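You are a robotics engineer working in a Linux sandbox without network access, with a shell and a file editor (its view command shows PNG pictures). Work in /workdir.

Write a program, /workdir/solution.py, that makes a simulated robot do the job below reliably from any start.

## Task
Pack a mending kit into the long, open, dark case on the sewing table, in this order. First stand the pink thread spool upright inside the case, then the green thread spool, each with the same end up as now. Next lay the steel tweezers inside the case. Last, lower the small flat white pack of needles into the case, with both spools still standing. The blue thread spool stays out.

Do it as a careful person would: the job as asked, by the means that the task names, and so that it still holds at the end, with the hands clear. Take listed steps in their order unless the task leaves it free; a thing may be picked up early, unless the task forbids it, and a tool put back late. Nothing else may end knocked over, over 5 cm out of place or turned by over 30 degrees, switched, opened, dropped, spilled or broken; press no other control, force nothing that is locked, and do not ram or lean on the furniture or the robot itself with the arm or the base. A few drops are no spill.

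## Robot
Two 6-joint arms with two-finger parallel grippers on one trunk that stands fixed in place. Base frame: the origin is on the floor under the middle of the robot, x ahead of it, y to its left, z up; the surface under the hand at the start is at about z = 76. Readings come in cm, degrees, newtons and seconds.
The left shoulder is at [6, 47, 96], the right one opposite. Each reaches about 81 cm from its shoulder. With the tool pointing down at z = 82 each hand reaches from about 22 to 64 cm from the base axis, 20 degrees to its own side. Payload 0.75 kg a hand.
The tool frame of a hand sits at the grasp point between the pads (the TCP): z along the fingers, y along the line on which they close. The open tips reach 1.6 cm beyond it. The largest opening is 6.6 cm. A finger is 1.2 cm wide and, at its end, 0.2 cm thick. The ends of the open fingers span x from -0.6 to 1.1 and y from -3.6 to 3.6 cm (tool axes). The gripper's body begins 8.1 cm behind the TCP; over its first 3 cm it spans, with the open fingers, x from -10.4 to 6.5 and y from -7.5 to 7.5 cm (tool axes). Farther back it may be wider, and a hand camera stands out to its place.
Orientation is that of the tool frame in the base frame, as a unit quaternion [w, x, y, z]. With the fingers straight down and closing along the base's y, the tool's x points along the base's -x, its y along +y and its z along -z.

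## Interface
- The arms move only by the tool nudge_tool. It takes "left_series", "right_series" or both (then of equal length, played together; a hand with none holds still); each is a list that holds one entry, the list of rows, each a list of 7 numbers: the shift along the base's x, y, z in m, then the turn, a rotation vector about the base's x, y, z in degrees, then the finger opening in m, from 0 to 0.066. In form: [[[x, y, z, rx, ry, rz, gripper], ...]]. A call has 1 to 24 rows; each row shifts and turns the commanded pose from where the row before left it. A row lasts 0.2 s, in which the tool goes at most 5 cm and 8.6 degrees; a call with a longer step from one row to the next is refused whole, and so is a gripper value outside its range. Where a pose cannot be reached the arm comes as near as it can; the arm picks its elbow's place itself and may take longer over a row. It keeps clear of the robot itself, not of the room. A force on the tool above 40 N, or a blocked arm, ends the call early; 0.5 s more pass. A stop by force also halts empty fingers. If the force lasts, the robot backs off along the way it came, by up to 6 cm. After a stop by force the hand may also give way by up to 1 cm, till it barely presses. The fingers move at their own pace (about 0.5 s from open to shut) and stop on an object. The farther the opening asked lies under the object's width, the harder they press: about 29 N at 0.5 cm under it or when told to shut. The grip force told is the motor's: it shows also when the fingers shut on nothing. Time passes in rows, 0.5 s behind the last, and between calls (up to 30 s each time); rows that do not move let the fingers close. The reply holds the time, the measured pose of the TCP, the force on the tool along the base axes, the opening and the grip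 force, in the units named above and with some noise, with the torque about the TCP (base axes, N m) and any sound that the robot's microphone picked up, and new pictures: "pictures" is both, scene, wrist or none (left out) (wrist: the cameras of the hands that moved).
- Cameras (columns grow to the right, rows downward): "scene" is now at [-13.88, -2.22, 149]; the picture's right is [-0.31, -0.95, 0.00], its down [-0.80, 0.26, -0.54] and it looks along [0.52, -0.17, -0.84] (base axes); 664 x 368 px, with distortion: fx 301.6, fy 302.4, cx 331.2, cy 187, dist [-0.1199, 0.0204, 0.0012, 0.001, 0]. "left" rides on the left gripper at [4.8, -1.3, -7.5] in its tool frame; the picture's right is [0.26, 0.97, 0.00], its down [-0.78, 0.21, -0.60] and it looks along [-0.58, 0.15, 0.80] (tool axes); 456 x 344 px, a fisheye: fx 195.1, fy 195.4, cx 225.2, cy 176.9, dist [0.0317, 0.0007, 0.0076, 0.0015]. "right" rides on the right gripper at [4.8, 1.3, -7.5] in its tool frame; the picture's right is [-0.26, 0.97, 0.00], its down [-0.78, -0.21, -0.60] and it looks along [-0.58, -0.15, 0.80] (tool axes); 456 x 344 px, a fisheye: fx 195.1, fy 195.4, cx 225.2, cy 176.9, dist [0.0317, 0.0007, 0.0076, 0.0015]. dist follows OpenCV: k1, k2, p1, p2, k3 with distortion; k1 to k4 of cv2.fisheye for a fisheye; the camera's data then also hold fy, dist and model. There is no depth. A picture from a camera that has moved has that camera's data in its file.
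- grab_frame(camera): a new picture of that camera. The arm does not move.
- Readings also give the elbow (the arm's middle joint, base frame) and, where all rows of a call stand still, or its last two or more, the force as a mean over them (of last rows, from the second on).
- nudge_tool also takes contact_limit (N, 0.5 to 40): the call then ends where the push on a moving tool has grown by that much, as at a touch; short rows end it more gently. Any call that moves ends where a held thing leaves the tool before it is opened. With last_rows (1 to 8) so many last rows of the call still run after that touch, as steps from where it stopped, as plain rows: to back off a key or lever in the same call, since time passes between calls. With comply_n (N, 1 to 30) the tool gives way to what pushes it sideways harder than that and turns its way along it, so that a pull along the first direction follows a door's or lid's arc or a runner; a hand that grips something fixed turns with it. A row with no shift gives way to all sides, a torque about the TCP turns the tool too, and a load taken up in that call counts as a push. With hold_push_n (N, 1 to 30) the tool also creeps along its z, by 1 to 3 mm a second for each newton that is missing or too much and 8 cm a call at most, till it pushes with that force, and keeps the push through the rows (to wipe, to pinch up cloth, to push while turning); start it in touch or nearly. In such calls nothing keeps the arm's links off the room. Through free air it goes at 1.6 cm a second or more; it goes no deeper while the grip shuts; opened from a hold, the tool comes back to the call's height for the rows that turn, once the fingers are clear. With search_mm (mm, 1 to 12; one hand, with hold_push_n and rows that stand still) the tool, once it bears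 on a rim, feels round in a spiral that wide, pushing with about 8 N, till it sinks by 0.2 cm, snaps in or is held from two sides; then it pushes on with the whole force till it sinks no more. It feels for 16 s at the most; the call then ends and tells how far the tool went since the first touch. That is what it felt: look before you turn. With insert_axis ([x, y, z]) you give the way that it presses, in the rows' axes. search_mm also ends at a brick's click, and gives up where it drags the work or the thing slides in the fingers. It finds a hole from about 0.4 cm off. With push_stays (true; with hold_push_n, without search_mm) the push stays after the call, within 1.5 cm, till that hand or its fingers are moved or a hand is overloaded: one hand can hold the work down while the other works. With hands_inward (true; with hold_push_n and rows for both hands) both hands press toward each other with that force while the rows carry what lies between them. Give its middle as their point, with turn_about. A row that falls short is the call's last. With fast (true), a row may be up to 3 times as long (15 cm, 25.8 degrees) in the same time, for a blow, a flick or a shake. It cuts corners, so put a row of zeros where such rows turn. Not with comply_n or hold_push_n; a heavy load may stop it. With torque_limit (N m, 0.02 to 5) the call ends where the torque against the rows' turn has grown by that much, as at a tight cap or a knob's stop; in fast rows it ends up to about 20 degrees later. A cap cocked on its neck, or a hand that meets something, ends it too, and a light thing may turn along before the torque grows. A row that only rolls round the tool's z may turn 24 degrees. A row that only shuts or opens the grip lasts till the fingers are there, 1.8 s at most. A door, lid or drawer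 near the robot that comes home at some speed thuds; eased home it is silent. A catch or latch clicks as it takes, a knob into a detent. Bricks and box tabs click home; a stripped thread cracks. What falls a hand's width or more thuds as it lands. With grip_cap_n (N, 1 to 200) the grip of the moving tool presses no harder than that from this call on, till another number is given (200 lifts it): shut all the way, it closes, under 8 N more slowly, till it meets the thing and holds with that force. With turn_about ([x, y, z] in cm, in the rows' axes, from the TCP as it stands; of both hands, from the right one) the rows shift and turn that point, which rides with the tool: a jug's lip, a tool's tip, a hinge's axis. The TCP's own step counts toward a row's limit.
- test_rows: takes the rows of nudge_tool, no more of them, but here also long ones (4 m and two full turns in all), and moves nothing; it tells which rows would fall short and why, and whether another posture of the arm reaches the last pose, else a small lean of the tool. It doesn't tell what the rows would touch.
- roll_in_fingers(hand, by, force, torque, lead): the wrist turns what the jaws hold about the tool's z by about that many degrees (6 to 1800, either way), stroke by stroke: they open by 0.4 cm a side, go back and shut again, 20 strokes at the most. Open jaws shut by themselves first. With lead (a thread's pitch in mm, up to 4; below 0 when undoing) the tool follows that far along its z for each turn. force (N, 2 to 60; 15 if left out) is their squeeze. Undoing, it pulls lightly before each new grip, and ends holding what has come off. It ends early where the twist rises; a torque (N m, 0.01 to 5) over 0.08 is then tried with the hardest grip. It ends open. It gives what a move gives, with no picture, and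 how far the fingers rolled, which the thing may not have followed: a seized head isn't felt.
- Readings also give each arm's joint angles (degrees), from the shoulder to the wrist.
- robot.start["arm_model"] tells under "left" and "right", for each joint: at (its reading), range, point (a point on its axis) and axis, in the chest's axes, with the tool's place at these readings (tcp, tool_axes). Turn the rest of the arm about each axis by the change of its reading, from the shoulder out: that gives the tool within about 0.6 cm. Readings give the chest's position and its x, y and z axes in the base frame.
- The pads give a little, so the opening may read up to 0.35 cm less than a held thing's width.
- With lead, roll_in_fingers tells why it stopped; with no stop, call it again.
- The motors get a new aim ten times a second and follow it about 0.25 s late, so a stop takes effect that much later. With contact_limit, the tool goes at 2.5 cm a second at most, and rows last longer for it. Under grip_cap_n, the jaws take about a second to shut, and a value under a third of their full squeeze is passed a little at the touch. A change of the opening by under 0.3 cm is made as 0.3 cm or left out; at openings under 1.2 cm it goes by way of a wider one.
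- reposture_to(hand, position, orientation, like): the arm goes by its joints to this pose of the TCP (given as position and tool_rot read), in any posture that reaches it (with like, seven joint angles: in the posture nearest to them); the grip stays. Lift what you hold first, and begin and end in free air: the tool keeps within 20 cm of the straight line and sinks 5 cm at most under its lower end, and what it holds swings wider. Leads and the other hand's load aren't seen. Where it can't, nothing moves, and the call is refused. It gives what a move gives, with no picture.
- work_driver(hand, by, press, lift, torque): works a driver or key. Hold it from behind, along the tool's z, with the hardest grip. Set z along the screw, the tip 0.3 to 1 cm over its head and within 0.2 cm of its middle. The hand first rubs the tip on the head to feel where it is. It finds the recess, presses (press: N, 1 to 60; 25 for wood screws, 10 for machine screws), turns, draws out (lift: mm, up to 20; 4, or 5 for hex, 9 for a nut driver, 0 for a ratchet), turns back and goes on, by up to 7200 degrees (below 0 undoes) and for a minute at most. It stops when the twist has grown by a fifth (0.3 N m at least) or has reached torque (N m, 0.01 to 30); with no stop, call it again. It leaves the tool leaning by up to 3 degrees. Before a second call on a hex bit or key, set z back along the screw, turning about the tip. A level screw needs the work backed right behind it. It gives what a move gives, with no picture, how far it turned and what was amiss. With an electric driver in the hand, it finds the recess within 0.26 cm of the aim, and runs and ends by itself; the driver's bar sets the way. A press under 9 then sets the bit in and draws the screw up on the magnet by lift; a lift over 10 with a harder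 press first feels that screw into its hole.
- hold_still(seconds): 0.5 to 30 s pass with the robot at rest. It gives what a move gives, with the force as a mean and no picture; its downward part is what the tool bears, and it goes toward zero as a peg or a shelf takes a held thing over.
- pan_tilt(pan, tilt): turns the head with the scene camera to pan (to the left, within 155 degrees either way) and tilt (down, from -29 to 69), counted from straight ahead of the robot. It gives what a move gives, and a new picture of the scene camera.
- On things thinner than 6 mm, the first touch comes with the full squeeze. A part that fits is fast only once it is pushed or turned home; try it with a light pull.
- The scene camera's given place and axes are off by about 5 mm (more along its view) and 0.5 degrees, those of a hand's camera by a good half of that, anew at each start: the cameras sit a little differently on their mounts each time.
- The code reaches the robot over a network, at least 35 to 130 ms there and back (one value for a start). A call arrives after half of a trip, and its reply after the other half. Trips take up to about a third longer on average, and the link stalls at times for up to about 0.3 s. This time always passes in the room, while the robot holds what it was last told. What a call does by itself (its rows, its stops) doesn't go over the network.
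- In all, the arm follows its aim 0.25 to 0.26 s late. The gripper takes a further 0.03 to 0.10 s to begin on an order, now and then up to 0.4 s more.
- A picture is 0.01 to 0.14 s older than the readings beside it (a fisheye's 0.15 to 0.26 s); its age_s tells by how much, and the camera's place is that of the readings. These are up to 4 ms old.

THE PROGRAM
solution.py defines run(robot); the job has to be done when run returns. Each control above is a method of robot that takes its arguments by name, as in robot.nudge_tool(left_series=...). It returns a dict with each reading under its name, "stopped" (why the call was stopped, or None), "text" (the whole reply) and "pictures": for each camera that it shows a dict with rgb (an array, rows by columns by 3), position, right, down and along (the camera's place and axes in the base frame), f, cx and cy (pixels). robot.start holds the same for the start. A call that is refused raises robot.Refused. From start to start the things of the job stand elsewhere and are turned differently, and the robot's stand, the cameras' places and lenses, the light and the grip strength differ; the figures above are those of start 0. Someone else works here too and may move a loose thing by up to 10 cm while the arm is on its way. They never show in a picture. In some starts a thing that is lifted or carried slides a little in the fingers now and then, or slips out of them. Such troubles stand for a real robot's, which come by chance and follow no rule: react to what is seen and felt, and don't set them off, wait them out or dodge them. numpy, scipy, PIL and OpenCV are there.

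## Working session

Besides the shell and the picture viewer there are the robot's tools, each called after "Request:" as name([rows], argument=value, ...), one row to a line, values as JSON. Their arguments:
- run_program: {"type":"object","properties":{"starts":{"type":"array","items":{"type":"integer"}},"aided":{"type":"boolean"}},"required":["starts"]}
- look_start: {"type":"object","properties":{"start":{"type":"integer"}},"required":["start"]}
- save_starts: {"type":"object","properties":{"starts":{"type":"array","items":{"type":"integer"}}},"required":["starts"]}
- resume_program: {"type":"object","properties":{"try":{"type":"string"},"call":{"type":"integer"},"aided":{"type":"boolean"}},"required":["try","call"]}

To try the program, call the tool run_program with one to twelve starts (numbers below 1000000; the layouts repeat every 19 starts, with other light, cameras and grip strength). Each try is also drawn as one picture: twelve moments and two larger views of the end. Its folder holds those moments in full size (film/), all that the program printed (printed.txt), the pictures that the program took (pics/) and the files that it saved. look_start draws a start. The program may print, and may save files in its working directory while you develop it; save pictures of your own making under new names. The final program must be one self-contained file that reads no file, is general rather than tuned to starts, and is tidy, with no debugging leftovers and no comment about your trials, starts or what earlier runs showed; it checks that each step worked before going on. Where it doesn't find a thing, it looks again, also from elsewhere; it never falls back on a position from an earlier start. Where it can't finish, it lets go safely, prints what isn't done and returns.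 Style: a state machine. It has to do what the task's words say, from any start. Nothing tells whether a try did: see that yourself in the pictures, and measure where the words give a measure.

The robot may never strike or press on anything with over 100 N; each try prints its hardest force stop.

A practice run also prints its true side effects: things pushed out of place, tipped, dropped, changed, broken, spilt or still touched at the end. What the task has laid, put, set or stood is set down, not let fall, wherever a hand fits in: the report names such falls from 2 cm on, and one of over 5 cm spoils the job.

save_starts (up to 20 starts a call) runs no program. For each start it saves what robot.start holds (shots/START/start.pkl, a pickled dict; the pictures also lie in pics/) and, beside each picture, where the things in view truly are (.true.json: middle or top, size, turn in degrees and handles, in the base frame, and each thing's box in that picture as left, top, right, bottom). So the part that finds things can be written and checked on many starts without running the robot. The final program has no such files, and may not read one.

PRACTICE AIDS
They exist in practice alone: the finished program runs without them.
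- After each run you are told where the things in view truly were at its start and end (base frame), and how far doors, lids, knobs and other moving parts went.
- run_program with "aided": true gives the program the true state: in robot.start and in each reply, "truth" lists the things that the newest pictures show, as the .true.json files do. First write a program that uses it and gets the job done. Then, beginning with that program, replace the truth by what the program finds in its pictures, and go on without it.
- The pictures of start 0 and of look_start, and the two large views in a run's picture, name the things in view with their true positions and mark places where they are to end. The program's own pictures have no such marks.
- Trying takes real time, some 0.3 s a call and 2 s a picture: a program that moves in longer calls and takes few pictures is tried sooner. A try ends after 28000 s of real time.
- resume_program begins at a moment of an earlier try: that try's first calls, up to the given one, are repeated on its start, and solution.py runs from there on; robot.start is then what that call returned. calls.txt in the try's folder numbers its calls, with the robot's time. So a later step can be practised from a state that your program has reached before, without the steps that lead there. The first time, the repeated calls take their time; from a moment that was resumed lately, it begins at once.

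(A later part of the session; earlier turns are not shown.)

```bash
cd /workdir && cat src/p3_see.py
```

```text
# ------------------------------------------------------------------------------------------ seeing

# A tint is a set of weights on the logarithms of red, green and blue. Across the edge of a thing it
# falls by 1 or more, whatever the exposure and the colour cast.
LIGHT, WARM, GREEN, BLUE = np.array([[1 / 3, 1 / 3, 1 / 3], [1, -0.5, -0.5], [-0.5, 1, -0.5], [-0.5, -0.5, 1]])
WHITE, WOOD = LIGHT / 0.25 + WARM / 0.3, (WARM - BLUE) / 0.6

# An outline is a list of strokes. Each has a point on an edge, the edge's direction, a point to either side,
# a tint, and the normals of two faces: the edge shows where just one of them is turned to the camera.
POINT, ALONG, INNER, OUTER, TINT, FACE_A, FACE_B = range(7)


def strokes(points, along, outward, tint, depths, faces=(UP, -UP)):
    points, outward = np.asarray(points, float), unit(np.asarray(outward, float))
    return np.stack(np.broadcast_arrays(points, along, points - depths[0] * outward, points + depths[1] * outward,
                                        tint, *faces), -2)


def paired(half, signs):
    """The strokes, each followed by its mirror image."""
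    mirrored = half * signs
    mirrored[:, TINT] = half[:, TINT]
    return np.stack([half, mirrored], 1).reshape(-1, 7, 3)


def arc(centre, radius, angles, tint, depths):
    outward = turn(2, angles) @ [1, 0, 0]
    return strokes(centre + radius * outward, np.cross(UP, outward), outward, tint, depths)


def spool_outline(top, thread):
    """The top flange and the sides of the thread, for a camera toward the spool's x."""
    heights = np.array([0.8, 1.5, 2.2, 2.9])
    past_top = np.c_[heights - 4.3, 0 * heights, 0 * heights + 1.4]
    return np.vstack([paired(arc(4.3 * UP, 1.4, np.arange(0, 180, 22.5), top, (0.4, 0.45)), [-1, -1, 1]),
                      paired(strokes(grid([0], [1.25], heights), UP, [0, 1, 0], thread, (0.5, 0.55), (UP, past_top)),
                             [1, -1, 1])])


def tweezers_outline():
    x, tint = np.linspace(-5.4, 4.6, 11), WARM / 0.04 + LIGHT / 1.5
    half = np.interp(x, (1.8, 3.5, 6), (0.45, 0.33, 0.03))
    sides = strokes(np.c_[x, half, 0 * x + 0.55], np.c_[0 * x + 1, np.gradient(half, x), 0 * x], [0, 1, 0], tint,
                    (np.minimum(half, 0.19)[:, None], 0.28))
    butt = strokes(grid([-6], (0.05, 0.15, 0.25), [0.45]), [0, 1, 0], [-1, 0, 0], tint, (0.35, 0.4))
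    tip = strokes(grid((5.6, 5.8), [0], [0.6]), [0, 1, 0], [1, 0, 0], tint, (0.8, 0.5))
    return paired(np.vstack([sides, butt, tip]), [1, -1, 1])


def pack_outline():
    length, width, height = SIZE['pack']
    return paired(np.vstack([
        strokes(grid(np.linspace(-2.3, 2.3, 6), [width / 2], [height]), [1, 0, 0], [0, 1, 0], WHITE, (0.22, 0.45)),
        strokes(grid([length / 2], np.linspace(-1.1, 1.1, 4), [height]), [0, 1, 0], [1, 0, 0], WHITE, (0.22, 0.45))]),
        [-1, -1, 1])


def case_outline():
    (length, width, height), tint, depths = SIZE['case'], -LIGHT / 0.7, (1., 1.)
    x, y, _ = np.eye(3)
    parts = []
    for level, face in ((height, UP), (0, -UP)):
        parts += [strokes(grid(np.linspace(-14, 14, 11), [width / 2], [level]), x, y, tint, depths, (face, y)),
                  strokes(grid([length / 2], np.linspace(-3.9, 3.9, 5), [level]), y, x, tint, depths, (face, x))]
    return paired(np.vstack(parts), [-1, -1, 1])


KNOB = np.array([16.5, -5.3, 82.4])


def machine_outline():
    """The red knob, the three keys, and the red label on the pillar."""
    around, depths, label = np.arange(0, 360, 45), (0.6, 0.6), WARM / 0.4
    keys = [arc(np.array([2.6, y, 102.7]), 1.15, around, tint, depths)
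            for y, tint in ((7.5, LIGHT / 0.5), (11.4, WOOD), (15.2, GREEN / 0.2))]
    return np.vstack(keys + [
        arc(KNOB, 1.6, np.linspace(50, 310, 10), WARM / 0.5, depths),
        strokes(grid([-5.4], (7.2, 9.2, 11.2), [79.3]), [0, 1, 0], UP, label, depths),
        strokes(grid([-5.4], (7.2, 9.2, 11.2), [77.0]), [0, 1, 0], -UP, label, depths),
        strokes(grid([-5.4], [6.2], (77.7, 78.6)), UP, [0, -1, 0], label, depths)])


def finger_outline(opening):
    """Three edges of each finger, in the tool frame."""
    parts = []
    for start, end, shares, outward in (
            ((0.86, 0.03, 1.6), (-0.105, 0.03, 1.6), np.linspace(0.25, 0.75, 3), (0, -1, 1)),
            ((-0.105, 0.03, 1.6), (-1.59, 0.03, -5.5), np.linspace(0.05, 0.6, 7), (-1, -1, 0)),
            ((0.86, 0.21, 1.6), (1.81, 2.13, -3), np.linspace(0.05, 0.7, 7), (1, 1, 1))):
        along = np.subtract(end, start)
        points = start + shares[:, None] * along + [0, opening / 2, 0]
        parts.append(strokes(points, unit(along), outward, -LIGHT / 0.8, (0.2, 0.2)))
    return paired(np.vstack(parts), [1, -1, 1])


OUTLINES = {'machine': machine_outline(), 'case': case_outline(), 'tweezers': tweezers_outline(),
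            'pack': pack_outline(), 'pink': spool_outline(WHITE, (WARM - GREEN) / 0.45),
            'green': spool_outline(WOOD, GREEN / 0.25), 'blue': spool_outline(WOOD, BLUE / 0.3)}
# The steps of a search along a thing, across it and in yaw.
STRIDES = {'machine': (0.6, 0.6, 3), 'case': (1.3, 1.3, 6), 'tweezers': (1.2, 0.35, 4), 'pack': (0.45, 0.45, 12),
           **dict.fromkeys(SPOOLS, (0.4, 0.4, 180))}


def frame_of(position, axes):
    """Homogeneous matrices."""
    frames = np.zeros(np.broadcast_shapes(np.shape(position)[:-1], np.shape(axes)[:-2]) + (4, 4))
    frames[..., :3, :3], frames[..., :3, 3], frames[..., 3, 3] = axes, position, 1
    return frames


def error_frame(errors):
    """The frames of small errors: three shifts, then a rotation vector."""
    return frame_of(errors[..., :3], Rotation.from_rotvec(errors[..., 3:], degrees=True).as_matrix())


def placed(frames, points):
    """The points (K, 3) of each frame (N, 4, 4), as (3, N, K)."""
    rows = np.swapaxes(frames[:, :3], 0, 1).reshape(-1, 4).astype(np.float32)
    return (rows @ np.c_[points, np.ones(len(points))].T.astype(np.float32)).reshape(3, len(frames), -1)


def blocked(eye, points, solids):
    """True where a solid lies between the eye and a point (3, ...)."""
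    hidden = np.zeros(points.shape[1:], bool)
    for box in solids:
        axes = turn(2, box[3])
        start, half = (eye - box[:3]) @ axes, box[4:7]
        rays = axes.T @ (points.reshape(3, -1) - eye[:, None]) + 1e-9
        near, far = (-half - start)[:, None] / rays, (half - start)[:, None] / rays
        enter, leave = np.minimum(near, far).max(0), np.maximum(near, far).min(0)
        hidden |= ((enter < leave) & (enter < 1) & (enter > 0)).reshape(hidden.shape)
    return hidden


def climb(score, starts, steps, rng, rounds=5):
    """Improve the best of the starts by shrinking random steps. Returns the best of all, and its score."""
    pool, scores = starts, score(starts)
    for spread in np.geomspace(1, 0.2, rounds):
        best = np.argsort(-scores)[:24]
        children = np.repeat(pool[best], 12, 0)
        children += spread * rng.normal(size=(len(children), len(steps))) @ steps
        pool, scores = np.vstack([pool[best], children]), np.r_[scores[best], score(children)]
    return pool[np.argmax(scores)], scores.max()


class View:
    """One picture. Things are given to it as frames in the camera's axes."""

    def __init__(self, picture, arm=None):
        self.lens, self.hand = picture, arm and arm.hand
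        axes = Rotation.from_matrix(np.column_stack([picture[key] for key in ('right', 'down', 'along')]))
        self.mount = frame_of(np.array(picture['position'], float), axes.as_matrix())
        self.whole = np.log(cv2.GaussianBlur(picture['rgb'].astype(np.float32), (0, 0), 0.8) + 12)
        self.range = 160
        if arm:
            self.joints, self.opening, self.range = arm.joints, arm.opening, 55
            self.mount = np.linalg.inv(frame_of(arm.position, arm.axes)) @ self.mount
            rows, columns = np.indices(self.whole.shape[:2])
            self.whole[(np.hypot(columns - picture['cx'], rows - picture['cy']) > 218) | (rows > 312)] = np.nan
        self.clear = self.whole

    def cover(self, tool, hulls):
        """Leave out what lies behind these convex sets of points on the tool."""
        mask = np.zeros(self.whole.shape[:2], np.uint8)
        for points in hulls:
            pixels = self.project(placed(tool[None], points))[0]
            cv2.fillConvexPoly(mask, cv2.convexHull(pixels.round().astype(np.int32)), 1)
        self.clear = np.where(cv2.dilate(mask, np.ones((7, 7), np.uint8))[..., None], np.float32('nan'), self.whole)

    def project(self, points):
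        x, y, z = points
        k = [float(value) for value in self.lens['dist']]
        if self.lens['model'] == 'fisheye':
            radius = np.sqrt(x * x + y * y) + 1e-6
            angle = np.minimum(np.arctan2(radius, z), 1.6)
            square = angle * angle
            scale = angle * (1 + square * (k[0] + square * (k[1] + square * (k[2] + square * k[3])))) / radius
            x, y = x * scale, y * scale
        else:
            z = np.maximum(z, 0.5 * np.sqrt(x * x + y * y) + 1e-6)
            a, b = x / z, y / z
            square = a * a + b * b
            scale = 1 + square * (k[0] + square * (k[1] + square * k[4])) + 2 * k[2] * b + 2 * k[3] * a
            x, y = a * scale + k[3] * square, b * scale + k[2] * square
        return np.stack([x * self.lens['f'] + self.lens['cx'], y * self.lens['fy'] + self.lens['cy']], -1)

    def colours(self, pixels, on_tool=False):
        return cv2.remap(self.whole if on_tool else self.clear, pixels.astype(np.float32, copy=False), None,
                         cv2.INTER_LINEAR, borderValue=(np.nan,) * 3)

    def showing(self, outline, frames):
        """Which strokes are edges for this camera."""
        eyes = -np.einsum('nji,nj->ni', frames[:, :3, :3], frames[:, :3, 3]).astype(np.float32)
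        a, b = (eyes @ outline[:, face].T.astype(np.float32) > np.sum(outline[:, face] * outline[:, POINT], 1)
                for face in (FACE_A, FACE_B))
        return a != b

    def contrasts(self, outline, frames, on_tool=False):
        """How well each stroke matches in each frame, from -1 to 1; nan where it is out of the picture."""
        blur = max(1, np.linalg.norm(frames[:, :3, 3], axis=1).mean() / self.lens['f'] / 0.17)
        outside = outline[:, POINT] + blur * (outline[:, OUTER] - outline[:, POINT])
        inner, outer = (self.colours(self.project(placed(frames, points)), on_tool) for points in (outline[:, INNER], outside))
        steps, tint = inner - outer, outline[:, TINT].astype(np.float32)
        return np.clip(sum(steps[..., k] * tint[:, k] for k in range(3)), -1, 1)

    def edges(self, outline, frame, reach, on_tool=False):
        """For the strokes that have an edge within reach pixels: their points, its pixel and its normal."""
        pixels, ahead, outer = (self.project(placed(frame[None], points))[0] for points in (
            outline[:, POINT], outline[:, POINT] + 0.05 * outline[:, ALONG], outline[:, OUTER]))
        normals = unit(ahead - pixels)[:, ::-1] * [1, -1]
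        normals *= np.sign(np.sum(normals * (outer - pixels), 1, keepdims=True))
        offsets = np.arange(-reach - 2, reach + 2.1, 0.5)
        colours = np.exp(self.colours(pixels[:, None] + offsets[:, None] * normals[:, None], on_tool))
        level = np.fmax.reduce(colours, 1, keepdims=True) + np.fmin.reduce(colours, 1, keepdims=True)
        profiles = apply(2 * colours / level, outline[:, TINT])
        falls, offsets = np.nan_to_num(profiles[:, :-6] - profiles[:, 6:], nan=-9), offsets[3:-3]
        before, peak, after = falls[:, :-2], falls[:, 1:-1], falls[:, 2:]
        merit = np.minimum(peak, 1.2) * np.exp(-0.5 * (offsets[1:-1] / reach) ** 2)
        merit *= (peak >= before) & (peak > after) & (peak > 0.3) & (np.minimum(before, after) > -9)
        found = np.flatnonzero(merit.max(1) > 0)
        best = merit[found].argmax(1)
        before, peak, after = (values[found, best] for values in (before, peak, after))
        shifts = offsets[best + 1] + 0.25 * (before - after) / (before - 2 * peak + after)
        return outline[found, POINT], pixels[found] + shifts[:, None] * normals[found], normals[found]


# The unknowns, with how far each may be off at first. An arm has an offset on each joint, a slack that changes
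# as it travels, and an error in its camera's mount. A thing has x, y and yaw, or in the fingers the x and z of its
# foot and the tilt of the grip.
SLACK = np.array([0.15, 0.15, 0.15, 0.4, 0.4, 0.4])
SPREADS = {'scene': (0.5, 0.5, 0.8, 0.6, 0.6, 0.6), **dict.fromkeys(OUTLINES, (5, 5, 20)),
           **{(hand, part): spread for hand in HANDS for part, spread in (
               ('joints', (0.8, 0.8, 0.8, 2.5, 2.2, 3.5)), ('slack', SLACK), ('mount', (0.25,) * 3 + (0.3,) * 3))}}
SLOTS = {key: slice(end - len(spread), end)
         for (key, spread), end in zip(SPREADS.items(), np.cumsum([len(spread) for spread in SPREADS.values()]))}
CONFIRMED, DISCOVERED = 0.4, 0.6


class World:
    """Where things, tools and cameras truly are: one Kalman filter, fed with the edges in the pictures."""

    def __init__(self, rng):
        self.rng = rng
        self.cov = np.diag(np.concatenate(list(SPREADS.values())) ** 2)
        self.mean = np.zeros(len(self.cov))
        self.known = set()
        self.held = self.holder = None
        self.heading = 0        # 180 if the held thing points against the hold's yaw
        self.travelled = dict.fromkeys(HANDS, 0.)

    # What is known

    def pose(self, name):
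        return self.mean[SLOTS[name]].copy()

    def inside(self, poses):
        """Whether each place is within the case."""
        if 'case' not in self.known:
            return np.zeros(np.shape(poses)[:-1], bool)
        return np.all(np.abs(to_frame(self.pose('case'), poses)[..., :2]) < INSIDE, axis=-1)

    def in_case(self, name):
        return name in self.known and name not in ('case', self.held) and self.inside(self.pose(name))

    def spot(self, name):
        x, y, yaw = self.pose(name)
        return np.array([x, y, FLOOR if self.in_case(name) else TABLE, yaw])

    def foot(self, name):
        return np.insert(self.pose(name)[:2], 1, 0) if name == self.held else None

    def held_tilt(self):
        return self.pose(self.held)[2]

    def carried(self):
        """Where the held thing is now: x, y and z of its foot, and its yaw."""
        tool = self.tools(self.holder.hand, self.holder.joints, self.mean[None])[0]
        frame = tool @ self.frames(self.held, self.pose(self.held)[None])[0]
        return np.r_[frame[:3, 3], np.degrees(np.arctan2(-frame[0, 1], frame[1, 1]))]

    def load(self):
        return load_points(self.held, self.held_tilt(), self.foot(self.held)) if self.held else None

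    def loose(self, without=()):
        return [name for name in SIZE if name in self.known and name not in ('case', self.held, *without)]

    def solids(self, without=(), open_case=False):
        found = fixed_solids(self.pose('machine'), 0.3)
        found += [thing_solid(name, self.pose(name), self.spot(name)[2], 0.12) for name in self.loose(without)]
< truncated lines 291-360 >
...[:1])[0]
            contrasts[blocked(camera[:3, 3], placed(camera @ frames, outline[:, POINT]), screens)] = np.nan
        return contrasts, showing

    def score(self, view, name, states, poses=None, screens=()):
        """How well a thing matches, up to 1. What is mostly hidden cannot match well."""
        contrasts, showing = self.match(view, name, states, poses, screens)
        seen = ~np.isnan(contrasts)
        if name in ORDER + SPOOLS:
            contrasts = np.fmin(contrasts[:, ::2], contrasts[:, 1::2]).repeat(2, 1)
        return np.where(seen, contrasts, 0).sum(1) / np.maximum(0.6 * seen.sum(1) + 0.4 * showing.sum(1), 1)

    def in_range(self, view, state, poses):
        """Whether each place on the table is near enough, and not seen at too flat an angle."""
        eye = self.cameras(view, state[None])[0, :3, 3]
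        return np.hypot(np.linalg.norm(poses[..., :2] - eye[:2], axis=-1), eye[2] - TABLE) < min(view.range, 2.2 * (eye[2] - TABLE))

    def share_in_view(self, view, name, state):
        contrasts, showing = self.match(view, name, state[None], None, self.screens(name))
        return (name in ('case', 'machine') or self.in_range(view, state, self.pose(name))) * np.sum(~np.isnan(contrasts)) / max(showing.sum(), 1)

    def align(self, view, state, key, names):
        """The state with one camera's errors changed so that these things match best."""
        slot = SLOTS[key]
        root = np.linalg.cholesky(self.cov[slot, slot]).T

        def score(draws):
            states = np.tile(state, (len(draws), 1))
            states[:, slot] += draws @ root
            return sum((2 if name == 'case' else 1) * self.score(view, name, states) for name in names) \
                - 0.01 * np.sum(draws ** 2, 1)

        aligned = state.copy()
        aligned[slot] += climb(score, self.rng.normal(0, 1.2, (4000, 6)), 0.3 * np.eye(6), self.rng, 7)[0] @ root
        return aligned

    def candidates(self, view, name, state, centre, radius):
        """A grid of poses on the table, within the radius and the camera's range."""
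        along, across, turning = STRIDES[name]
        offsets = grid(np.arange(-radius, radius, along), np.arange(-radius, radius, across), [0])
        offsets = offsets[np.linalg.norm(offsets, axis=1) < radius]
        x0, x1, y0, y1 = TABLE_TOP
        for yaw in np.arange(0, 180, turning):
            points = from_frame((*centre[:2], yaw), offsets)
            x, y, _ = to_frame(self.pose('machine'), points).T
            poses = points[self.in_range(view, state, points) & (x > x0) & (x < x1) & (y > y0) & (y < y1)] + yaw * UP
            yield from np.array_split(poses, len(poses) // 20000 + 1) if len(poses) else ()

    def knob_candidates(self, view, state):
        """Poses of the machine that put its knob on something red."""
        points = grid(np.arange(20, 120, 0.6), np.arange(-110, 110, 0.6), KNOB[2:])
        pixels = view.project(placed(np.linalg.inv(self.cameras(view, state[None])), points))
        redness = np.concatenate([view.colours(part)[0] for part in np.array_split(pixels, 4, 1)]) @ (WARM + BLUE / 3)
        points = points[np.argsort(-np.nan_to_num(redness))[:500]]
        for yaw in np.arange(0, 360, STRIDES['machine'][2]):
            yield (points - turn(2, yaw) @ KNOB) * [1, 1, 0] + yaw * UP

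    def free(self, name, poses):
        """Whether the thing could be at these poses, for the machine and the other things."""
        if name in ('machine', self.held):
            return np.ones(len(poses), bool)
        others = fixed_solids(self.pose('machine')) + [
            thing_solid(other, self.pose(other), TABLE, 0.6) for other in self.loose([name]) if other in SPOOLS]
        along = np.linspace(-0.3, 0.3, 5) * (SIZE[name][0] - SIZE[name][1]) * (name != 'case')
        return clearance(np.moveaxis(placed(self.frames(name, poses), grid(along, [0], [0.4])), 0, -1), others) > 0

    def search(self, view, name, state, batches, centre=None):
        """The pose that matches best, from the best of the batches, and its score. Ties go to the centre."""
        def score(poses):
            scores = self.score(view, name, state[None], poses, screens) - ~self.free(name, poses)
            return scores if centre is None else scores - 0.06 * np.tanh(np.linalg.norm(
                (poses - centre) * [0.5, 0.5, 0.05 * (name not in SPOOLS or name == self.held)], axis=1))

        screens, starts = self.screens(name), []
        for poses in batches:
            starts.append(poses[np.argsort(-self.score(view, name, state[None], poses))[:600 if name in SPOOLS else 40]])
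        if not starts:
            return centre, 0.
        starts = np.vstack(starts)
        steps = np.diag([0.25, 0.25, 3.]) * (1.5 if name == 'case' else 1)
        pose, best = climb(score, starts, steps, self.rng)
        if name != 'tweezers' or name == self.held:
            return pose, best
        # Their sides match nearly as well when they are shifted along, or turned end for end.
        shifted = from_frame(pose, grid(np.arange(-3, 3.1, 0.2), [0], pose[2] + np.array([0, 180])))
        return climb(score, shifted, steps / 3, self.rng)

    def locate(self, view, name, state, wanted):
        """Where a thing is in the picture, or None: first where it should be, then round about."""
        expected = self.pose(name)
        if name == self.held:
            pose, score = self.search(view, name, state, [expected + self.rng.normal(size=(1500, 3)) * [0.5, 0.5, 8]], expected)
            self.debug(name, 1, pose, score, pose, 0)
            return pose if score > CONFIRMED else None
        if name not in self.known:
            pose, score = self.search(view, name, state, self.knob_candidates(view, state) if name == 'machine' else
                                      self.candidates(view, name, state, self.pose('machine'), 62))
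            self.debug(name, 'new', pose, score)
            return pose if score > DISCOVERED else None
        share = self.share_in_view(view, name, state)
        if share < 0.25:
            return None
        near, near_score = self.search(view, name, state, [expected + self.rng.normal(size=(400, 3)) * [0.4, 0.4, 2]], expected)
        far, far_score = near, 0
        if near_score < 0.85 and name != 'machine' and (share > (0.45 if wanted else 0.7) or name == 'case'):
            far, far_score = self.search(view, name, state, self.candidates(view, name, state, expected, 12))
        self.debug(name, share, near, near_score, far, far_score)
        if far_score > max(DISCOVERED, near_score + 0.12):
            return far
        return near if near_score > CONFIRMED else None

    def debug(self, *a):
        pass

    # Updates

    def reset(self, name, pose, spread):
        slot = SLOTS[name]
        self.cov[slot], self.cov[:, slot] = 0, 0
        self.cov[slot, slot], self.mean[slot] = np.diag(np.square(spread)), pose
        self.known.add(name)

    def loosen(self, key, spread):
        self.cov[SLOTS[key], SLOTS[key]] += np.diag(np.square(spread))

    def age(self, arm):
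        """Forget an arm's slack by as much as the arm has travelled."""
        slot, keep = SLOTS[arm.hand, 'slack'], np.exp((self.travelled[arm.hand] - arm.travelled - 0.5) / 30)
        self.travelled[arm.hand] = arm.travelled
        self.mean[slot] *= keep
        self.cov[slot] *= keep
        self.cov[:, slot] *= keep
        self.loosen((arm.hand, 'slack'), SLACK * np.sqrt(1 - keep ** 2))

    def around(self, state):
        """The state, and a small step from it along each unknown."""
        return state + 0.05 * np.eye(len(state) + 1, len(state), -1)

    def surprise(self, view, name, state, pose):
        """By how many standard deviations a thing's place in the picture differs from the expected one."""
        ends = [[0, 0, 0]] if name in SPOOLS else [[-SIZE[name][0] / 2, 0, 0], [SIZE[name][0] / 2, 0, 0]]
        expected = placed(self.relative(view, name, self.around(self.mean)), ends).transpose(1, 0, 2).reshape(-1, 3 * len(ends))
        gap = placed(self.relative(view, name, state[None], pose[None]), ends).ravel() - expected[0]
        slopes = (expected[1:] - expected[0]) / 0.05
        noise = (0.5 if name == 'case' else 0.25) + 0.002 * np.linalg.norm(expected[0]) + 0.3 * (name == 'tweezers')
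        return np.sqrt(gap @ np.linalg.solve(slopes.T @ self.cov @ slopes + noise ** 2 * np.eye(len(gap)), gap))

    def measure(self, view, name, state, reach):
        """The edges of a thing within reach (cm, but no less than two pixels) of where the state puts them."""
        outline = finger_outline(view.opening) if name == 'fingers' else OUTLINES[name].copy()
        frame = self.relative(view, name, state[None])[0]
        outline = outline[~np.isnan(self.match(view, name, state[None], None, self.screens(name))[0][0])]
        outline[:, :TINT] = outline[:, :TINT] @ self.facing(name, frame[None])[0, :3, :3].T
        if not len(outline):
            return (np.zeros((0, 3)),) * 3
        scale = view.lens['f'] / np.linalg.norm(placed(frame[None], outline[:, POINT]), axis=0).mean()
        pixels = np.ceil(max(2, reach * scale * (3 if name == 'case' else 1)))
        return view.edges(outline, frame, pixels, self.before_fingers(name))

    def fit(self, view, names, state):
        """Update the filter with the edges of these things, starting from a state that nearly fits them."""
        for reach, tolerance in ((0.35, 6), (0.25, 3), (0.15, 2), (0.1, 1.5)):
            found = {name: self.measure(view, name, state, reach) for name in names}
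            found = {name: edges for name, edges in found.items() if len(edges[0]) > 3}
            if not found:
                return
            for _ in range(3):
                rows = []
                for name, (points, pixels, normals) in found.items():
                    seen = placed(self.relative(view, name, self.around(state)), points)
                    misses = np.sum((view.project(seen) - pixels) * normals, -1)
                    blur = np.hypot(0.7, (0.15 if name == 'machine' else 0.04) * view.lens['f'] / np.linalg.norm(seen[:, 0], axis=0))
                    weights = 1 / np.hypot(blur, misses[0] / tolerance)
                    block = np.c_[(misses[1:] - misses[0]).T / 0.05, misses[0]] * weights[:, None]
                    # All edges of a thing may lie too far out or in by the same half pixel or so.
                    total = weights @ weights
                    rows.append(block - np.outer(weights, weights @ block) / total * (1 - (1 + 0.4 * total) ** -0.5))
                slopes, misses = np.vstack(rows)[:, :-1], np.vstack(rows)[:, -1]
                gain = np.linalg.solve(slopes @ self.cov @ slopes.T + np.eye(len(misses)), slopes @ self.cov).T
                state = self.mean + gain @ (slopes @ (state - self.mean) - misses)
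        cov = self.cov - gain @ slopes @ self.cov
        self.mean, self.cov = state, (cov + cov.T) / 2

    def prepare(self, picture, arm):
        """The view of a picture. A hand camera's mount is fitted to the fingers, which are then left out."""
        view = View(picture, arm)
        if not arm:
            self.loosen('scene', (0.05, 0.05, 0.05, 0.1, 0.1, 0.1))
            return view
        self.age(arm)
        mount = arm.hand, 'mount'
        if self.holder is not arm and arm.opening > 2:
            unsure = np.diag(self.cov)[SLOTS[mount]][:3].max() > 0.1 ** 2
            self.fit(view, ['fingers'], self.align(view, self.mean, mount, ['fingers']) if unsure else self.mean)
        levels = finger_points(arm.opening).reshape(-1, 2, 5, 3)
        hulls = [levels[k:k + 2, side].reshape(-1, 3) for k in range(len(levels) - 1) for side in (0, 1)]
        view.cover(self.relative(view, 'fingers', self.mean[None])[0], hulls)
        return view

    def look(self, picture, arm=None, wanted=()):
        """Take in a picture, with a wider search for the wanted things. Returns the things that it shows."""
        view = self.prepare(picture, arm)
        state, seen = self.mean.copy(), []
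        if arm:
            turns = self.tools(arm.hand, arm.joints, self.rng.multivariate_normal(self.mean, self.cov, 100))[:, :3, :3]
            anchors = [name for name in ['case'] + self.loose() if name in self.known]
            if turns.std(0).max() > np.radians(1.3) and anchors:
                state = self.align(view, state, (arm.hand, 'joints'), anchors)
        for name in ('machine', 'case', 'green', 'blue', 'pink', 'pack', 'tweezers'):
            if name == 'machine' and arm or name != 'machine' and 'machine' not in self.known \
                    or name == self.held and arm is not self.holder or name not in (*self.known, *wanted):
                continue
            pose = self.locate(view, name, state, name in wanted)
            if pose is None:
                continue
            if name in self.known:
                pose[2] = self.pose(name)[2] + wrap(pose[2] - self.pose(name)[2], 360 if name == 'tweezers' else 180)
            if name not in self.known or name not in ('machine', self.held) and self.surprise(view, name, state, pose) > 3.5:
                self.moved(name, pose, state)
            state[SLOTS[name]] = pose
            seen.append(name)
        self.fit(view, seen, state)
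        for name in seen:
            self.loosen(name, np.linalg.norm(self.relative(view, name, self.mean[None])[0, :3, 3]) * np.array([0.003, 0.003, 0.01]) * (name != 'machine'))
        return seen

    def moved(self, name, pose, state):
        """A thing is at a new place. What is in the case goes with it."""
        self.debug(name, 'MOVED', pose - self.pose(name) if name in self.known else None)
        for other in self.loose() if name == 'case' else ():
            if self.in_case(other):
                x, y, _ = from_frame(pose, to_frame(self.pose('case'), self.pose(other)))
                state[SLOTS[other]] = x, y, self.pose(other)[2] + pose[2] - self.pose('case')[2]
                self.reset(other, state[SLOTS[other]], (1, 1, 5))
        self.reset(name, pose, SPREADS[name])

    def take(self, name, arm):
        """The arm has gripped the thing."""
        self.age(arm)
        tool = self.tools(arm.hand, arm.joints, self.mean[None])[0]
        frame = np.linalg.inv(tool) @ self.frames(name, self.pose(name)[None])[0]
        tilt = np.degrees(np.arctan2(-frame[0, 2], -frame[2, 2]))
        self.held, self.holder, self.heading = name, arm, 180 * (frame[1, 1] < 0)
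        self.reset(name, (frame[0, 3], frame[2, 3], tilt), (0.3, 0.3, 3))

    def release(self):
        """The held thing is no longer in the fingers: it is to be looked for under them."""
        self.age(self.holder)
        self.reset(self.held, self.carried()[[X, Y, YAW]], (0.4, 0.4, 5))
        self.held = self.holder = None
        self.loosen('case', (0.15, 0.15, 0.5))
```

```bash
cd /workdir && cat src/p4_arm.py src/p5_job.py
```

```text
# ----------------------------------------------------------------------------------- moving an arm

# Friction makes each joint trail its aim by about this much, on the side it came from.
PLAY = np.array([0.08, 1.0, 0.22, 0.08, 0.12, 0.1])
MAX_ROWS = 24


class Setback(Exception):
    """A step did not go as planned."""


class Arm:
    """Moves one arm along joint paths, and leads each joint by its play so that it really gets there."""

    def __init__(self, robot, hand):
        self.robot, self.hand = robot, hand
        self.signs = np.array([-1, 1, 1, -1, 1, -1]) if hand == 'left' else np.ones(6)
        self.grip = FULL_OPEN
        self.position, self.travelled = np.array(robot.start[f'{hand}_position'], float), 0.
        self.read(robot.start)
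        self.aim, self.side, self.offset = self.joints, np.zeros(6), np.zeros(6)

    def read(self, reply):
        w, x, y, z = reply[f'{self.hand}_tool_rot']
        position = np.array(reply[f'{self.hand}_position'], float)
        self.travelled += np.linalg.norm(position - self.position)
        self.position, self.axes = position, Rotation.from_quat([x, y, z, w]).as_matrix()
        angles = np.delete(reply[f'{self.hand}_joint angles'], 2) * self.signs - [0, 0, 90, 0, 0, 0]
        self.joints = inverse(self.hand, self.position, self.axes, angles)
        self.opening = reply[f'{self.hand}_opening']

    def checked(self, reply):
        self.read(reply)
        if reply['stopped'] or 'short by' in reply['text']:
            self.aim, self.side, self.offset = None, np.zeros(6), np.zeros(6)
            raise Setback(f'the {self.hand} arm was stopped: {reply["stopped"] or "out of reach"}')
        return reply

    def reposture(self, joints):
        """Go by the joints. This also makes the commanded pose known, after a call that ended early."""
        position, axes = forward(self.hand, joints)
        x, y, z, w = Rotation.from_matrix(axes).as_quat().tolist()
        like = np.insert((joints + [0, 0, 90, 0, 0, 0]) * self.signs, 2, 0)
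        self.side = np.clip((joints - self.joints) / 2, -1, 1)
        self.checked(self.robot.reposture_to(hand=self.hand, position=position.tolist(),
                                             orientation=[w, x, y, z], like=like.tolist()))
        self.aim = joints
        self.offset = self.aim - self.joints - PLAY * self.side

    def send(self, rows, **options):
        rows = [[*map(float, row), self.grip / 100] for row in rows]
        return self.checked(self.robot.nudge_tool(**{f'{self.hand}_series': [rows]}, **options))

    def follow(self, path, step):
        """Go through the joint angles of the path, at most step cm a row."""
        if self.aim is None:
            self.reposture(self.joints)
        aims, last = [self.aim], self.joints
        for joints in path:
            self.side = np.clip(self.side + (joints - last) / 0.08, -1, 1)
            aims.append(joints + self.offset + PLAY * self.side)
            last = joints
        aims = np.vstack([aims[0]] + [joint_line(a, b, 0.25) for a, b in zip(aims, aims[1:])])
        shifts, turns = self.steps(aims)
        lengths = np.maximum(np.linalg.norm(shifts, axis=1) / step, np.linalg.norm(turns, axis=1) / 7)
        lengths = np.r_[0, np.cumsum(lengths + 1e-9)]
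        marks = np.linspace(0, lengths[-1], int(lengths[-1]) + 2)
        shifts, turns = self.steps(np.stack([np.interp(marks, lengths, angles) for angles in aims.T], 1))
        rows = np.vstack([np.c_[shifts / 100, turns], np.zeros(6)])
        self.aim = aims[-1]
        for k in range(0, len(rows), MAX_ROWS):
            self.send(rows[k:k + MAX_ROWS])
        trust = 1. if len(rows) > 5 else 0.7
        self.offset += trust * (np.clip(self.aim - self.joints - PLAY * self.side, -3, 3) - self.offset)

    def steps(self, joints):
        positions, axes = forward(self.hand, joints)
        return np.diff(positions, axis=0), spin_of(axes[1:] @ np.swapaxes(axes[:-1], -1, -2))

    def travel(self, route):
        """Go along the corners of a route. Rows cannot lead the wrist through its straight posture."""
        path = []
        for start, end in zip(route, route[1:]):
            if min(start[4], end[4]) < 10 and max(start[4], end[4]) > -10:
                if path:
                    self.follow(np.vstack(path), 3.5)
                path = []
                self.reposture(end + self.offset)
            else:
                path.append(joint_line(start, end))
        if path:
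            self.follow(np.vstack(path), 3.5)

    def slide_to(self, position, axes, step=1.5):
        """Go straight to a pose, as the joints read it."""
        share = np.linspace(0, 1, int(np.linalg.norm(position - self.position) / 1.5) + 2)[1:, None]
        between = Rotation.from_rotvec(share * spin_of(axes @ self.axes.T), degrees=True).as_matrix() @ self.axes
        self.follow(inverse(self.hand, self.position + share * (position - self.position), between, self.joints), step)

    def set_grip(self, opening, **options):
        self.grip = float(np.clip(opening, 0, FULL_OPEN))
        self.send(np.zeros((3, 6)), **options)

    def picture(self):
        return self.send(np.zeros((1, 6)), pictures='wrist')['pictures'][self.hand]


# ------------------------------------------------------------------------------------------ the job

MAX_SETBACKS = 4
SQUEEZE = 22


class Job:
    """The state machine. Each state does one step, checks it, and returns the next state."""

    def __init__(self, robot):
        self.robot = robot
        self.rng = np.random.default_rng(0)
        self.arms = {hand: Arm(robot, hand) for hand in HANDS}
        self.world = World(self.arms)
        self.rest = {hand: self.rest_posture(arm) for hand, arm in self.arms.items()}
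        self.packed = []
        self.setbacks = 0
        self.arm = self.name = None     # the arm at work, and the thing it works on
        self.pick = self.place = None   # the planned holds
        self.case_then = None           # where the case stood when the place was planned
        self.way = None                 # the hold on whose way out the tool is, and how far back

    def run(self):
        state = self.survey
        while state:
            try:
                state = state()
            except (Setback, self.robot.Refused) as trouble:
                print(f'Setback: {trouble}')
                self.setbacks += 1
                state = self.recover if self.setbacks <= MAX_SETBACKS else self.give_up

    # States

    def survey(self):
        """Look over the table with the arms out of the way, until all that is needed is found."""
        for arm in self.arms.values():
            self.park(arm)
        self.world.survey(self.robot, self.needed())
        missing = [name for name in self.needed() if name not in self.world.base]
        if missing:
            raise Setback('cannot find the ' + ' and the '.join(TITLE[name] for name in missing))
        return self.plan

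    def plan(self):
        """Choose the hand, the grip and the place for the next thing."""
        names = [name for name in ORDER if name not in self.packed]
        if not names:
            return self.finish
        self.name = names[0]
        grips = {}
        for k, name in enumerate(names):
            solids = self.world.solids(without=names[:k + 1])
            grips[name] = {(hand, tilt): entry for hand in HANDS for tilt, entry in
                           table_holds(name, hand, self.world.spot(name), solids, self.rng).items()}
        own = grips[self.name]
        if not own:
            raise Setback(f'no way to grip the {TITLE[self.name]}')
        costs = {name: self.grip_costs(found) for name, found in grips.items()}
        hand, self.place = self.choose(costs)
        grip = hand, self.place[TILT]
        if costs[self.name][grip] >= REGRASP_COST:
            grip, self.place = self.stopover({key: entry[0] for key, entry in own.items()}, grip)
        if self.arm not in (None, self.arms[grip[0]]):
            self.park(self.arm)
        self.arm, self.pick = self.arms[grip[0]], own[grip][1]
        return self.approach

    def approach(self):
        """Hover over the thing and look at it again."""
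        self.arm.set_grip(pick_opening(self.name))
        self.hover(self.pick)
        return self.descend if self.aim_at_thing() else self.plan

    def descend(self):
        """Come close to the thing and look once more."""
        self.move_along(self.pick, first_leg(self.name) + 1.5)
        if self.aim_at_thing():
            return self.grasp
        self.move_along(self.pick, HOVER)
        return self.plan

    def grasp(self):
        """Take the thing and lift it."""
        self.move_along(self.pick, first_leg(self.name), tolerance=0.2)
        self.move_along(self.pick, 0, tolerance=0.15)
        self.arm.set_grip(0, grip_cap_n=SQUEEZE)
        self.check_grip()
        self.world.take(self.name, self.arm, self.pick[TILT])
        self.move_along(self.pick, HOVER)
        self.check_grip()
        return self.carry

    def carry(self):
        """Hover over the place, and look at it and at the thing in the fingers."""
        self.hover(self.place)
        return self.lower if self.aim_at_place() else self.replan

    def replan(self):
        """Choose another place for the thing in the hand."""
        self.place = self.place_for_held()
        return self.carry

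    def lower(self):
        """Bring the thing close to its support and look once more."""
        self.move_along(self.place, HOVER - 1, tolerance=0.2)
        self.move_along(self.place, 4., tolerance=0.25)
        if self.aim_at_place():
            return self.set_down
        self.move_along(self.way[0], HOVER)
        return self.replan

    def set_down(self):
        """Let the thing touch, open the fingers and draw them out."""
        self.move_along(self.place, 1., tolerance=0.2)
        self.move_along(self.place, -0.1, tolerance=0.2)
        self.check_grip()
        in_case = self.place[Z] > TABLE
        self.arm.set_grip(release_opening(self.name) if in_case else pick_opening(self.name))
        self.world.release(self.place)
        self.move_along(self.place, HOVER)
        return self.inspect

    def inspect(self):
        """See that the thing is where it was put."""
        self.arm.set_grip(FULL_OPEN)
        self.look(self.name)
        if self.world.in_case(self.name):
            self.packed.append(self.name)
        return self.plan

    def finish(self):
        for arm in self.arms.values():
            self.park(arm)
        self.world.survey(self.robot, self.needed())
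        print('The kit is packed.')
        return None

    def recover(self):
        """Get the tool clear after a setback, and go on from what is known now."""
        if self.arm and self.world.held and not self.gripping():
            self.world.lose()
        if self.arm and not self.world.held:
            self.arm.set_grip(pick_opening(self.name) if self.way is None or self.way[0][Z] == TABLE
                              else release_opening(self.name))
        if self.way:
            self.move_along(self.way[0], HOVER)
        return self.replan if self.world.held else self.survey

    def give_up(self):
        print('Not done: ' + ', '.join(TITLE[name] for name in ORDER if name not in self.packed))
        return None

    # Steps that the states share

    def needed(self):
        return ['machine', 'case'] + [name for name in ORDER if name not in self.packed]

    @staticmethod
    def grip_costs(grips):
        """What each hand and tilt costs beyond the best grip. Any can be had by way of a second grasp."""
        least = min([cost for cost, _ in grips.values()], default=0)
        return {(hand, tilt): min(grips.get((hand, tilt), [np.inf])[0] - least, REGRASP_COST)
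                for hand in HANDS for tilt in TILTS}

    def choose(self, grip_costs):
        """The hand and the hold in the case for the first of these things, with room for the others."""
        choices, hands = {}, []
        self.case_then = self.world.pose('case')
        solids = self.world.solids(without=list(grip_costs), open_case=True)
        for name, costs in grip_costs.items():
            found = []
            for hand in sorted({hand for hand, _ in costs}):
                by_tilt = {tilt: cost for (other, tilt), cost in costs.items() if other == hand}
                found.append(case_holds(name, hand, self.case_then, solids, by_tilt, self.rng, self.world.foot(name)))
                hands += [hand] * len(found[-1][1]) * (name == self.name)
            choices[name] = tuple(np.concatenate(part) for part in zip(*found))
        if not hands:
            raise Setback(f'no room in the case for the {TITLE[self.name]}')
        k = choose_place(choices, self.rng)
        return hands[k], choices[self.name][0][k]

    def stopover(self, grips, wanted):
        """The grip and the place on the table from which the thing can be taken with the wanted grip."""
        solids = self.world.solids(without=[self.name])
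        spots = table_spots(self.name, self.world.pose('machine'), solids, self.world.pose(self.name))
        grip, place = plan_regrasp(self.name, grips, wanted, spots, solids, self.rng, self.world.foot(self.name))
        if grip is None:
            raise Setback(f'no place on the table to take the {TITLE[self.name]} anew')
        return grip, place

    def place_for_held(self):
        costs = {name: self.grip_costs({}) for name in ORDER if name not in self.packed}
        costs[self.name] = {(self.arm.hand, self.world.held_tilt()): 0.}
        return self.choose(costs)[1]

    @staticmethod
    def rest_posture(arm):
        """Raised and drawn in, and turned outward so that the head sees the table."""
        outward = np.sign(SHOULDER[arm.hand][1])
        waist = outward * max(outward * arm.joints[0], 15)
        position = SHOULDER[arm.hand] + turn(2, waist) @ [18, 0, 20]
        return inverse(arm.hand, position, tool_axes(waist, 0))

    def park(self, arm):
        rest = self.rest[arm.hand]
        if np.abs(arm.joints - rest).max() < 5:
            return
        if 'machine' in self.world.base:
            self.travel(arm, rest)
        else:
            arm.reposture(arm.joints)
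            arm.travel([arm.joints, np.r_[arm.joints[0], rest[1:5], arm.joints[5]], rest])

    def travel(self, arm, goal):
        route = plan_route(arm.hand, arm.joints, goal, arm.opening, self.world.solids(), self.world.load(), self.rng)
        if route is None:
            raise Setback(f'no free way for the {arm.hand} arm')
        self.way = None
        arm.travel(route)

    def target(self, hold, back):
        """The pose that the readings must show for the tool to be so far back from a hold."""
        pose = hold_pose(self.name, self.arm.hand, hold, back, self.world.foot(self.name))
        return self.world.as_read(self.arm, *pose)

    def hover(self, hold):
        down = inverse(self.arm.hand, *self.target(hold, 0))
        self.travel(self.arm, inverse(self.arm.hand, *self.target(hold, HOVER), down))
        self.way = hold, HOVER

    def move_along(self, hold, back, tolerance=None):
        """Move on a hold's way out; with a tolerance, go on till the readings agree."""
        corner, last = first_leg(self.name), self.way[1]
        stops = [corner] * bool(min(back, last) < corner < max(back, last)) + [back]
        for stop in stops:
            self.way = hold, min(self.way[1], stop)
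            self.arm.slide_to(*self.target(hold, stop), 1. if min(stop, self.way[1]) < corner else 1.5)
            self.way = hold, stop
        position, axes = self.target(hold, back)
        for _ in range(3 if tolerance else 0):
            if np.abs(position - self.arm.position).max() > tolerance:
                self.arm.slide_to(position, axes, 1.)

    def look(self, *names):
        return self.world.look(self.arm, self.arm.picture(), names)

    def gripping(self):
        return 0.5 * SIZE[self.name][1] < self.arm.opening < SIZE[self.name][1] + 0.4

    def check_grip(self):
        if not self.gripping():
            raise Setback(f'the {TITLE[self.name]} is not in the fingers')

    def aim_at_thing(self):
        """Look, and bring the planned grasp up to date. False if it has to be planned anew."""
        self.look(self.name)
        if self.name not in self.world.base:
            raise Setback(f'the {TITLE[self.name]} is not where it was')
        spot, hold = self.world.spot(self.name), self.pick.copy()
        hold[:3] = spot[:3]
        if self.name not in SPOOLS:
            hold[YAW] += wrap(spot[3] - hold[YAW], 180)
        if np.linalg.norm(hold[:2] - self.pick[:2]) > 3 or abs(hold[YAW] - self.pick[YAW]) > 15:
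            return False
        self.pick = hold
        return True

    def aim_at_place(self):
        """Look, and bring the planned place up to date. False if it has to be planned anew."""
        self.look(self.name)
        self.check_grip()
        if self.place[Z] == TABLE:
            return True
        case, hold = self.world.pose('case'), self.place.copy()
        hold[:3] = from_frame(case, to_frame(self.case_then, hold[:3]))
        hold[YAW] += case[2] - self.case_then[2]
        if np.linalg.norm(hold[:2] - self.place[:2]) > 2:
            return False
        self.place, self.case_then = hold, case
        return True


def run(robot):
    Job(robot).run()
```

```bash
cd /workdir && sed -n 286,365p src/p3_see.py
```

```text
        return [name for name in SIZE if name in self.known and name not in ('case', self.held, *without)]

    def solids(self, without=(), open_case=False):
        found = fixed_solids(self.pose('machine'), 0.3)
        found += [thing_solid(name, self.pose(name), self.spot(name)[2], 0.12) for name in self.loose(without)]
        if 'case' in self.known and 'case' not in without:
            found += case_walls(self.pose('case')) if open_case else [thing_solid('case', self.pose('case'), TABLE, 0.1)]
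        return found

    def screens(self, name):
        """The solids that can hide a thing."""
        if name in ('machine', 'fingers', self.held):
            return []
        found = fixed_solids(self.pose('machine'))
        found += [thing_solid(other, self.pose(other), self.spot(other)[2])
                  for other in self.loose([name]) if other in SPOOLS]
        if self.held:
            *place, base = self.carried()[[0, 1, 3, 2]]
            found.append(thing_solid(self.held, place, base, 0.15))
        return found + (case_walls(self.pose('case'), WALL) if name != 'case' and 'case' in self.known else [])

    def as_read(self, hand, position, axes, like):
        """The joint readings at which the tool truly has this pose."""
        frame = frame_of(position, axes) @ np.linalg.inv(error_frame(self.mean[SLOTS[hand, 'slack']]))
        return inverse(hand, frame[:3, 3], frame[:3, :3], like) - self.mean[SLOTS[hand, 'joints']]

    # Frames, for many states at once

    def tools(self, hand, joints, states):
        frames = frame_of(*forward(hand, joints + states[:, SLOTS[hand, 'joints']]))
        return frames @ error_frame(states[:, SLOTS[hand, 'slack']])

    def cameras(self, view, states, on_tool=False):
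        mounts = view.mount @ error_frame(states[:, SLOTS[(view.hand, 'mount') if view.hand else 'scene']])
        return mounts if on_tool or not view.hand else self.tools(view.hand, view.joints, states) @ mounts

    def frames(self, name, poses):
        """The frames of a thing at these poses: in the base frame, or if it is held in the tool frame."""
        if name == self.held:
            axes = np.swapaxes(tool_axes(0, poses[:, 2]), 1, 2) @ turn(2, self.heading)
            return frame_of(np.insert(poses[:, :2], 1, 0, axis=1), axes)
        heights = {'machine': 0., 'case': TABLE}.get(name, TABLE + WALL * self.inside(poses))
        return frame_of(np.c_[poses[:, :2], heights + 0 * poses[:, 0]], turn(2, poses[:, 2] * (name not in SPOOLS)))

    def relative(self, view, name, states, poses=None):
        """The frames of a thing, or of the fingers, in the camera's axes."""
        to_camera = np.linalg.inv(self.cameras(view, states, name in ('fingers', self.held)))
        if name == 'fingers':
            return to_camera
        return to_camera @ self.frames(name, states[:, SLOTS[name]] if poses is None else poses)

    @staticmethod
    def facing(name, frames):
        """Frames that turn a spool's outline toward the camera."""
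        if name not in SPOOLS:
            return np.eye(4)[None]
        x, y, _ = -np.einsum('nji,nj->in', frames[:, :3, :3], frames[:, :3, 3])
        return frame_of(np.zeros(3), turn(2, np.degrees(np.arctan2(y, x))))

    # Matching outlines

    def before_fingers(self, name):
        return name in ('fingers', self.held) and name != 'tweezers'

    def match(self, view, name, states, poses=None, screens=()):
        """For each state or pose: the contrast of each stroke, nan if it is hidden, and which are edges."""
        outline = finger_outline(view.opening) if name == 'fingers' else OUTLINES[name]
        frames = self.relative(view, name, states, poses)
        if name in SPOOLS:
            frames = frames @ self.facing(name, frames)
        showing = view.showing(outline, frames)
        contrasts = view.contrasts(outline, frames, self.before_fingers(name))
        contrasts[~showing] = np.nan
        if len(screens):
            camera = self.cameras(view, states[:1])[0]
            contrasts[blocked(camera[:3, 3], placed(camera @ frames, outline[:, POINT]), screens)] = np.nan
        return contrasts, showing

    def score(self, view, name, states, poses=None, screens=()):
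        """How well a thing matches, up to 1. What is mostly hidden cannot match well."""
```

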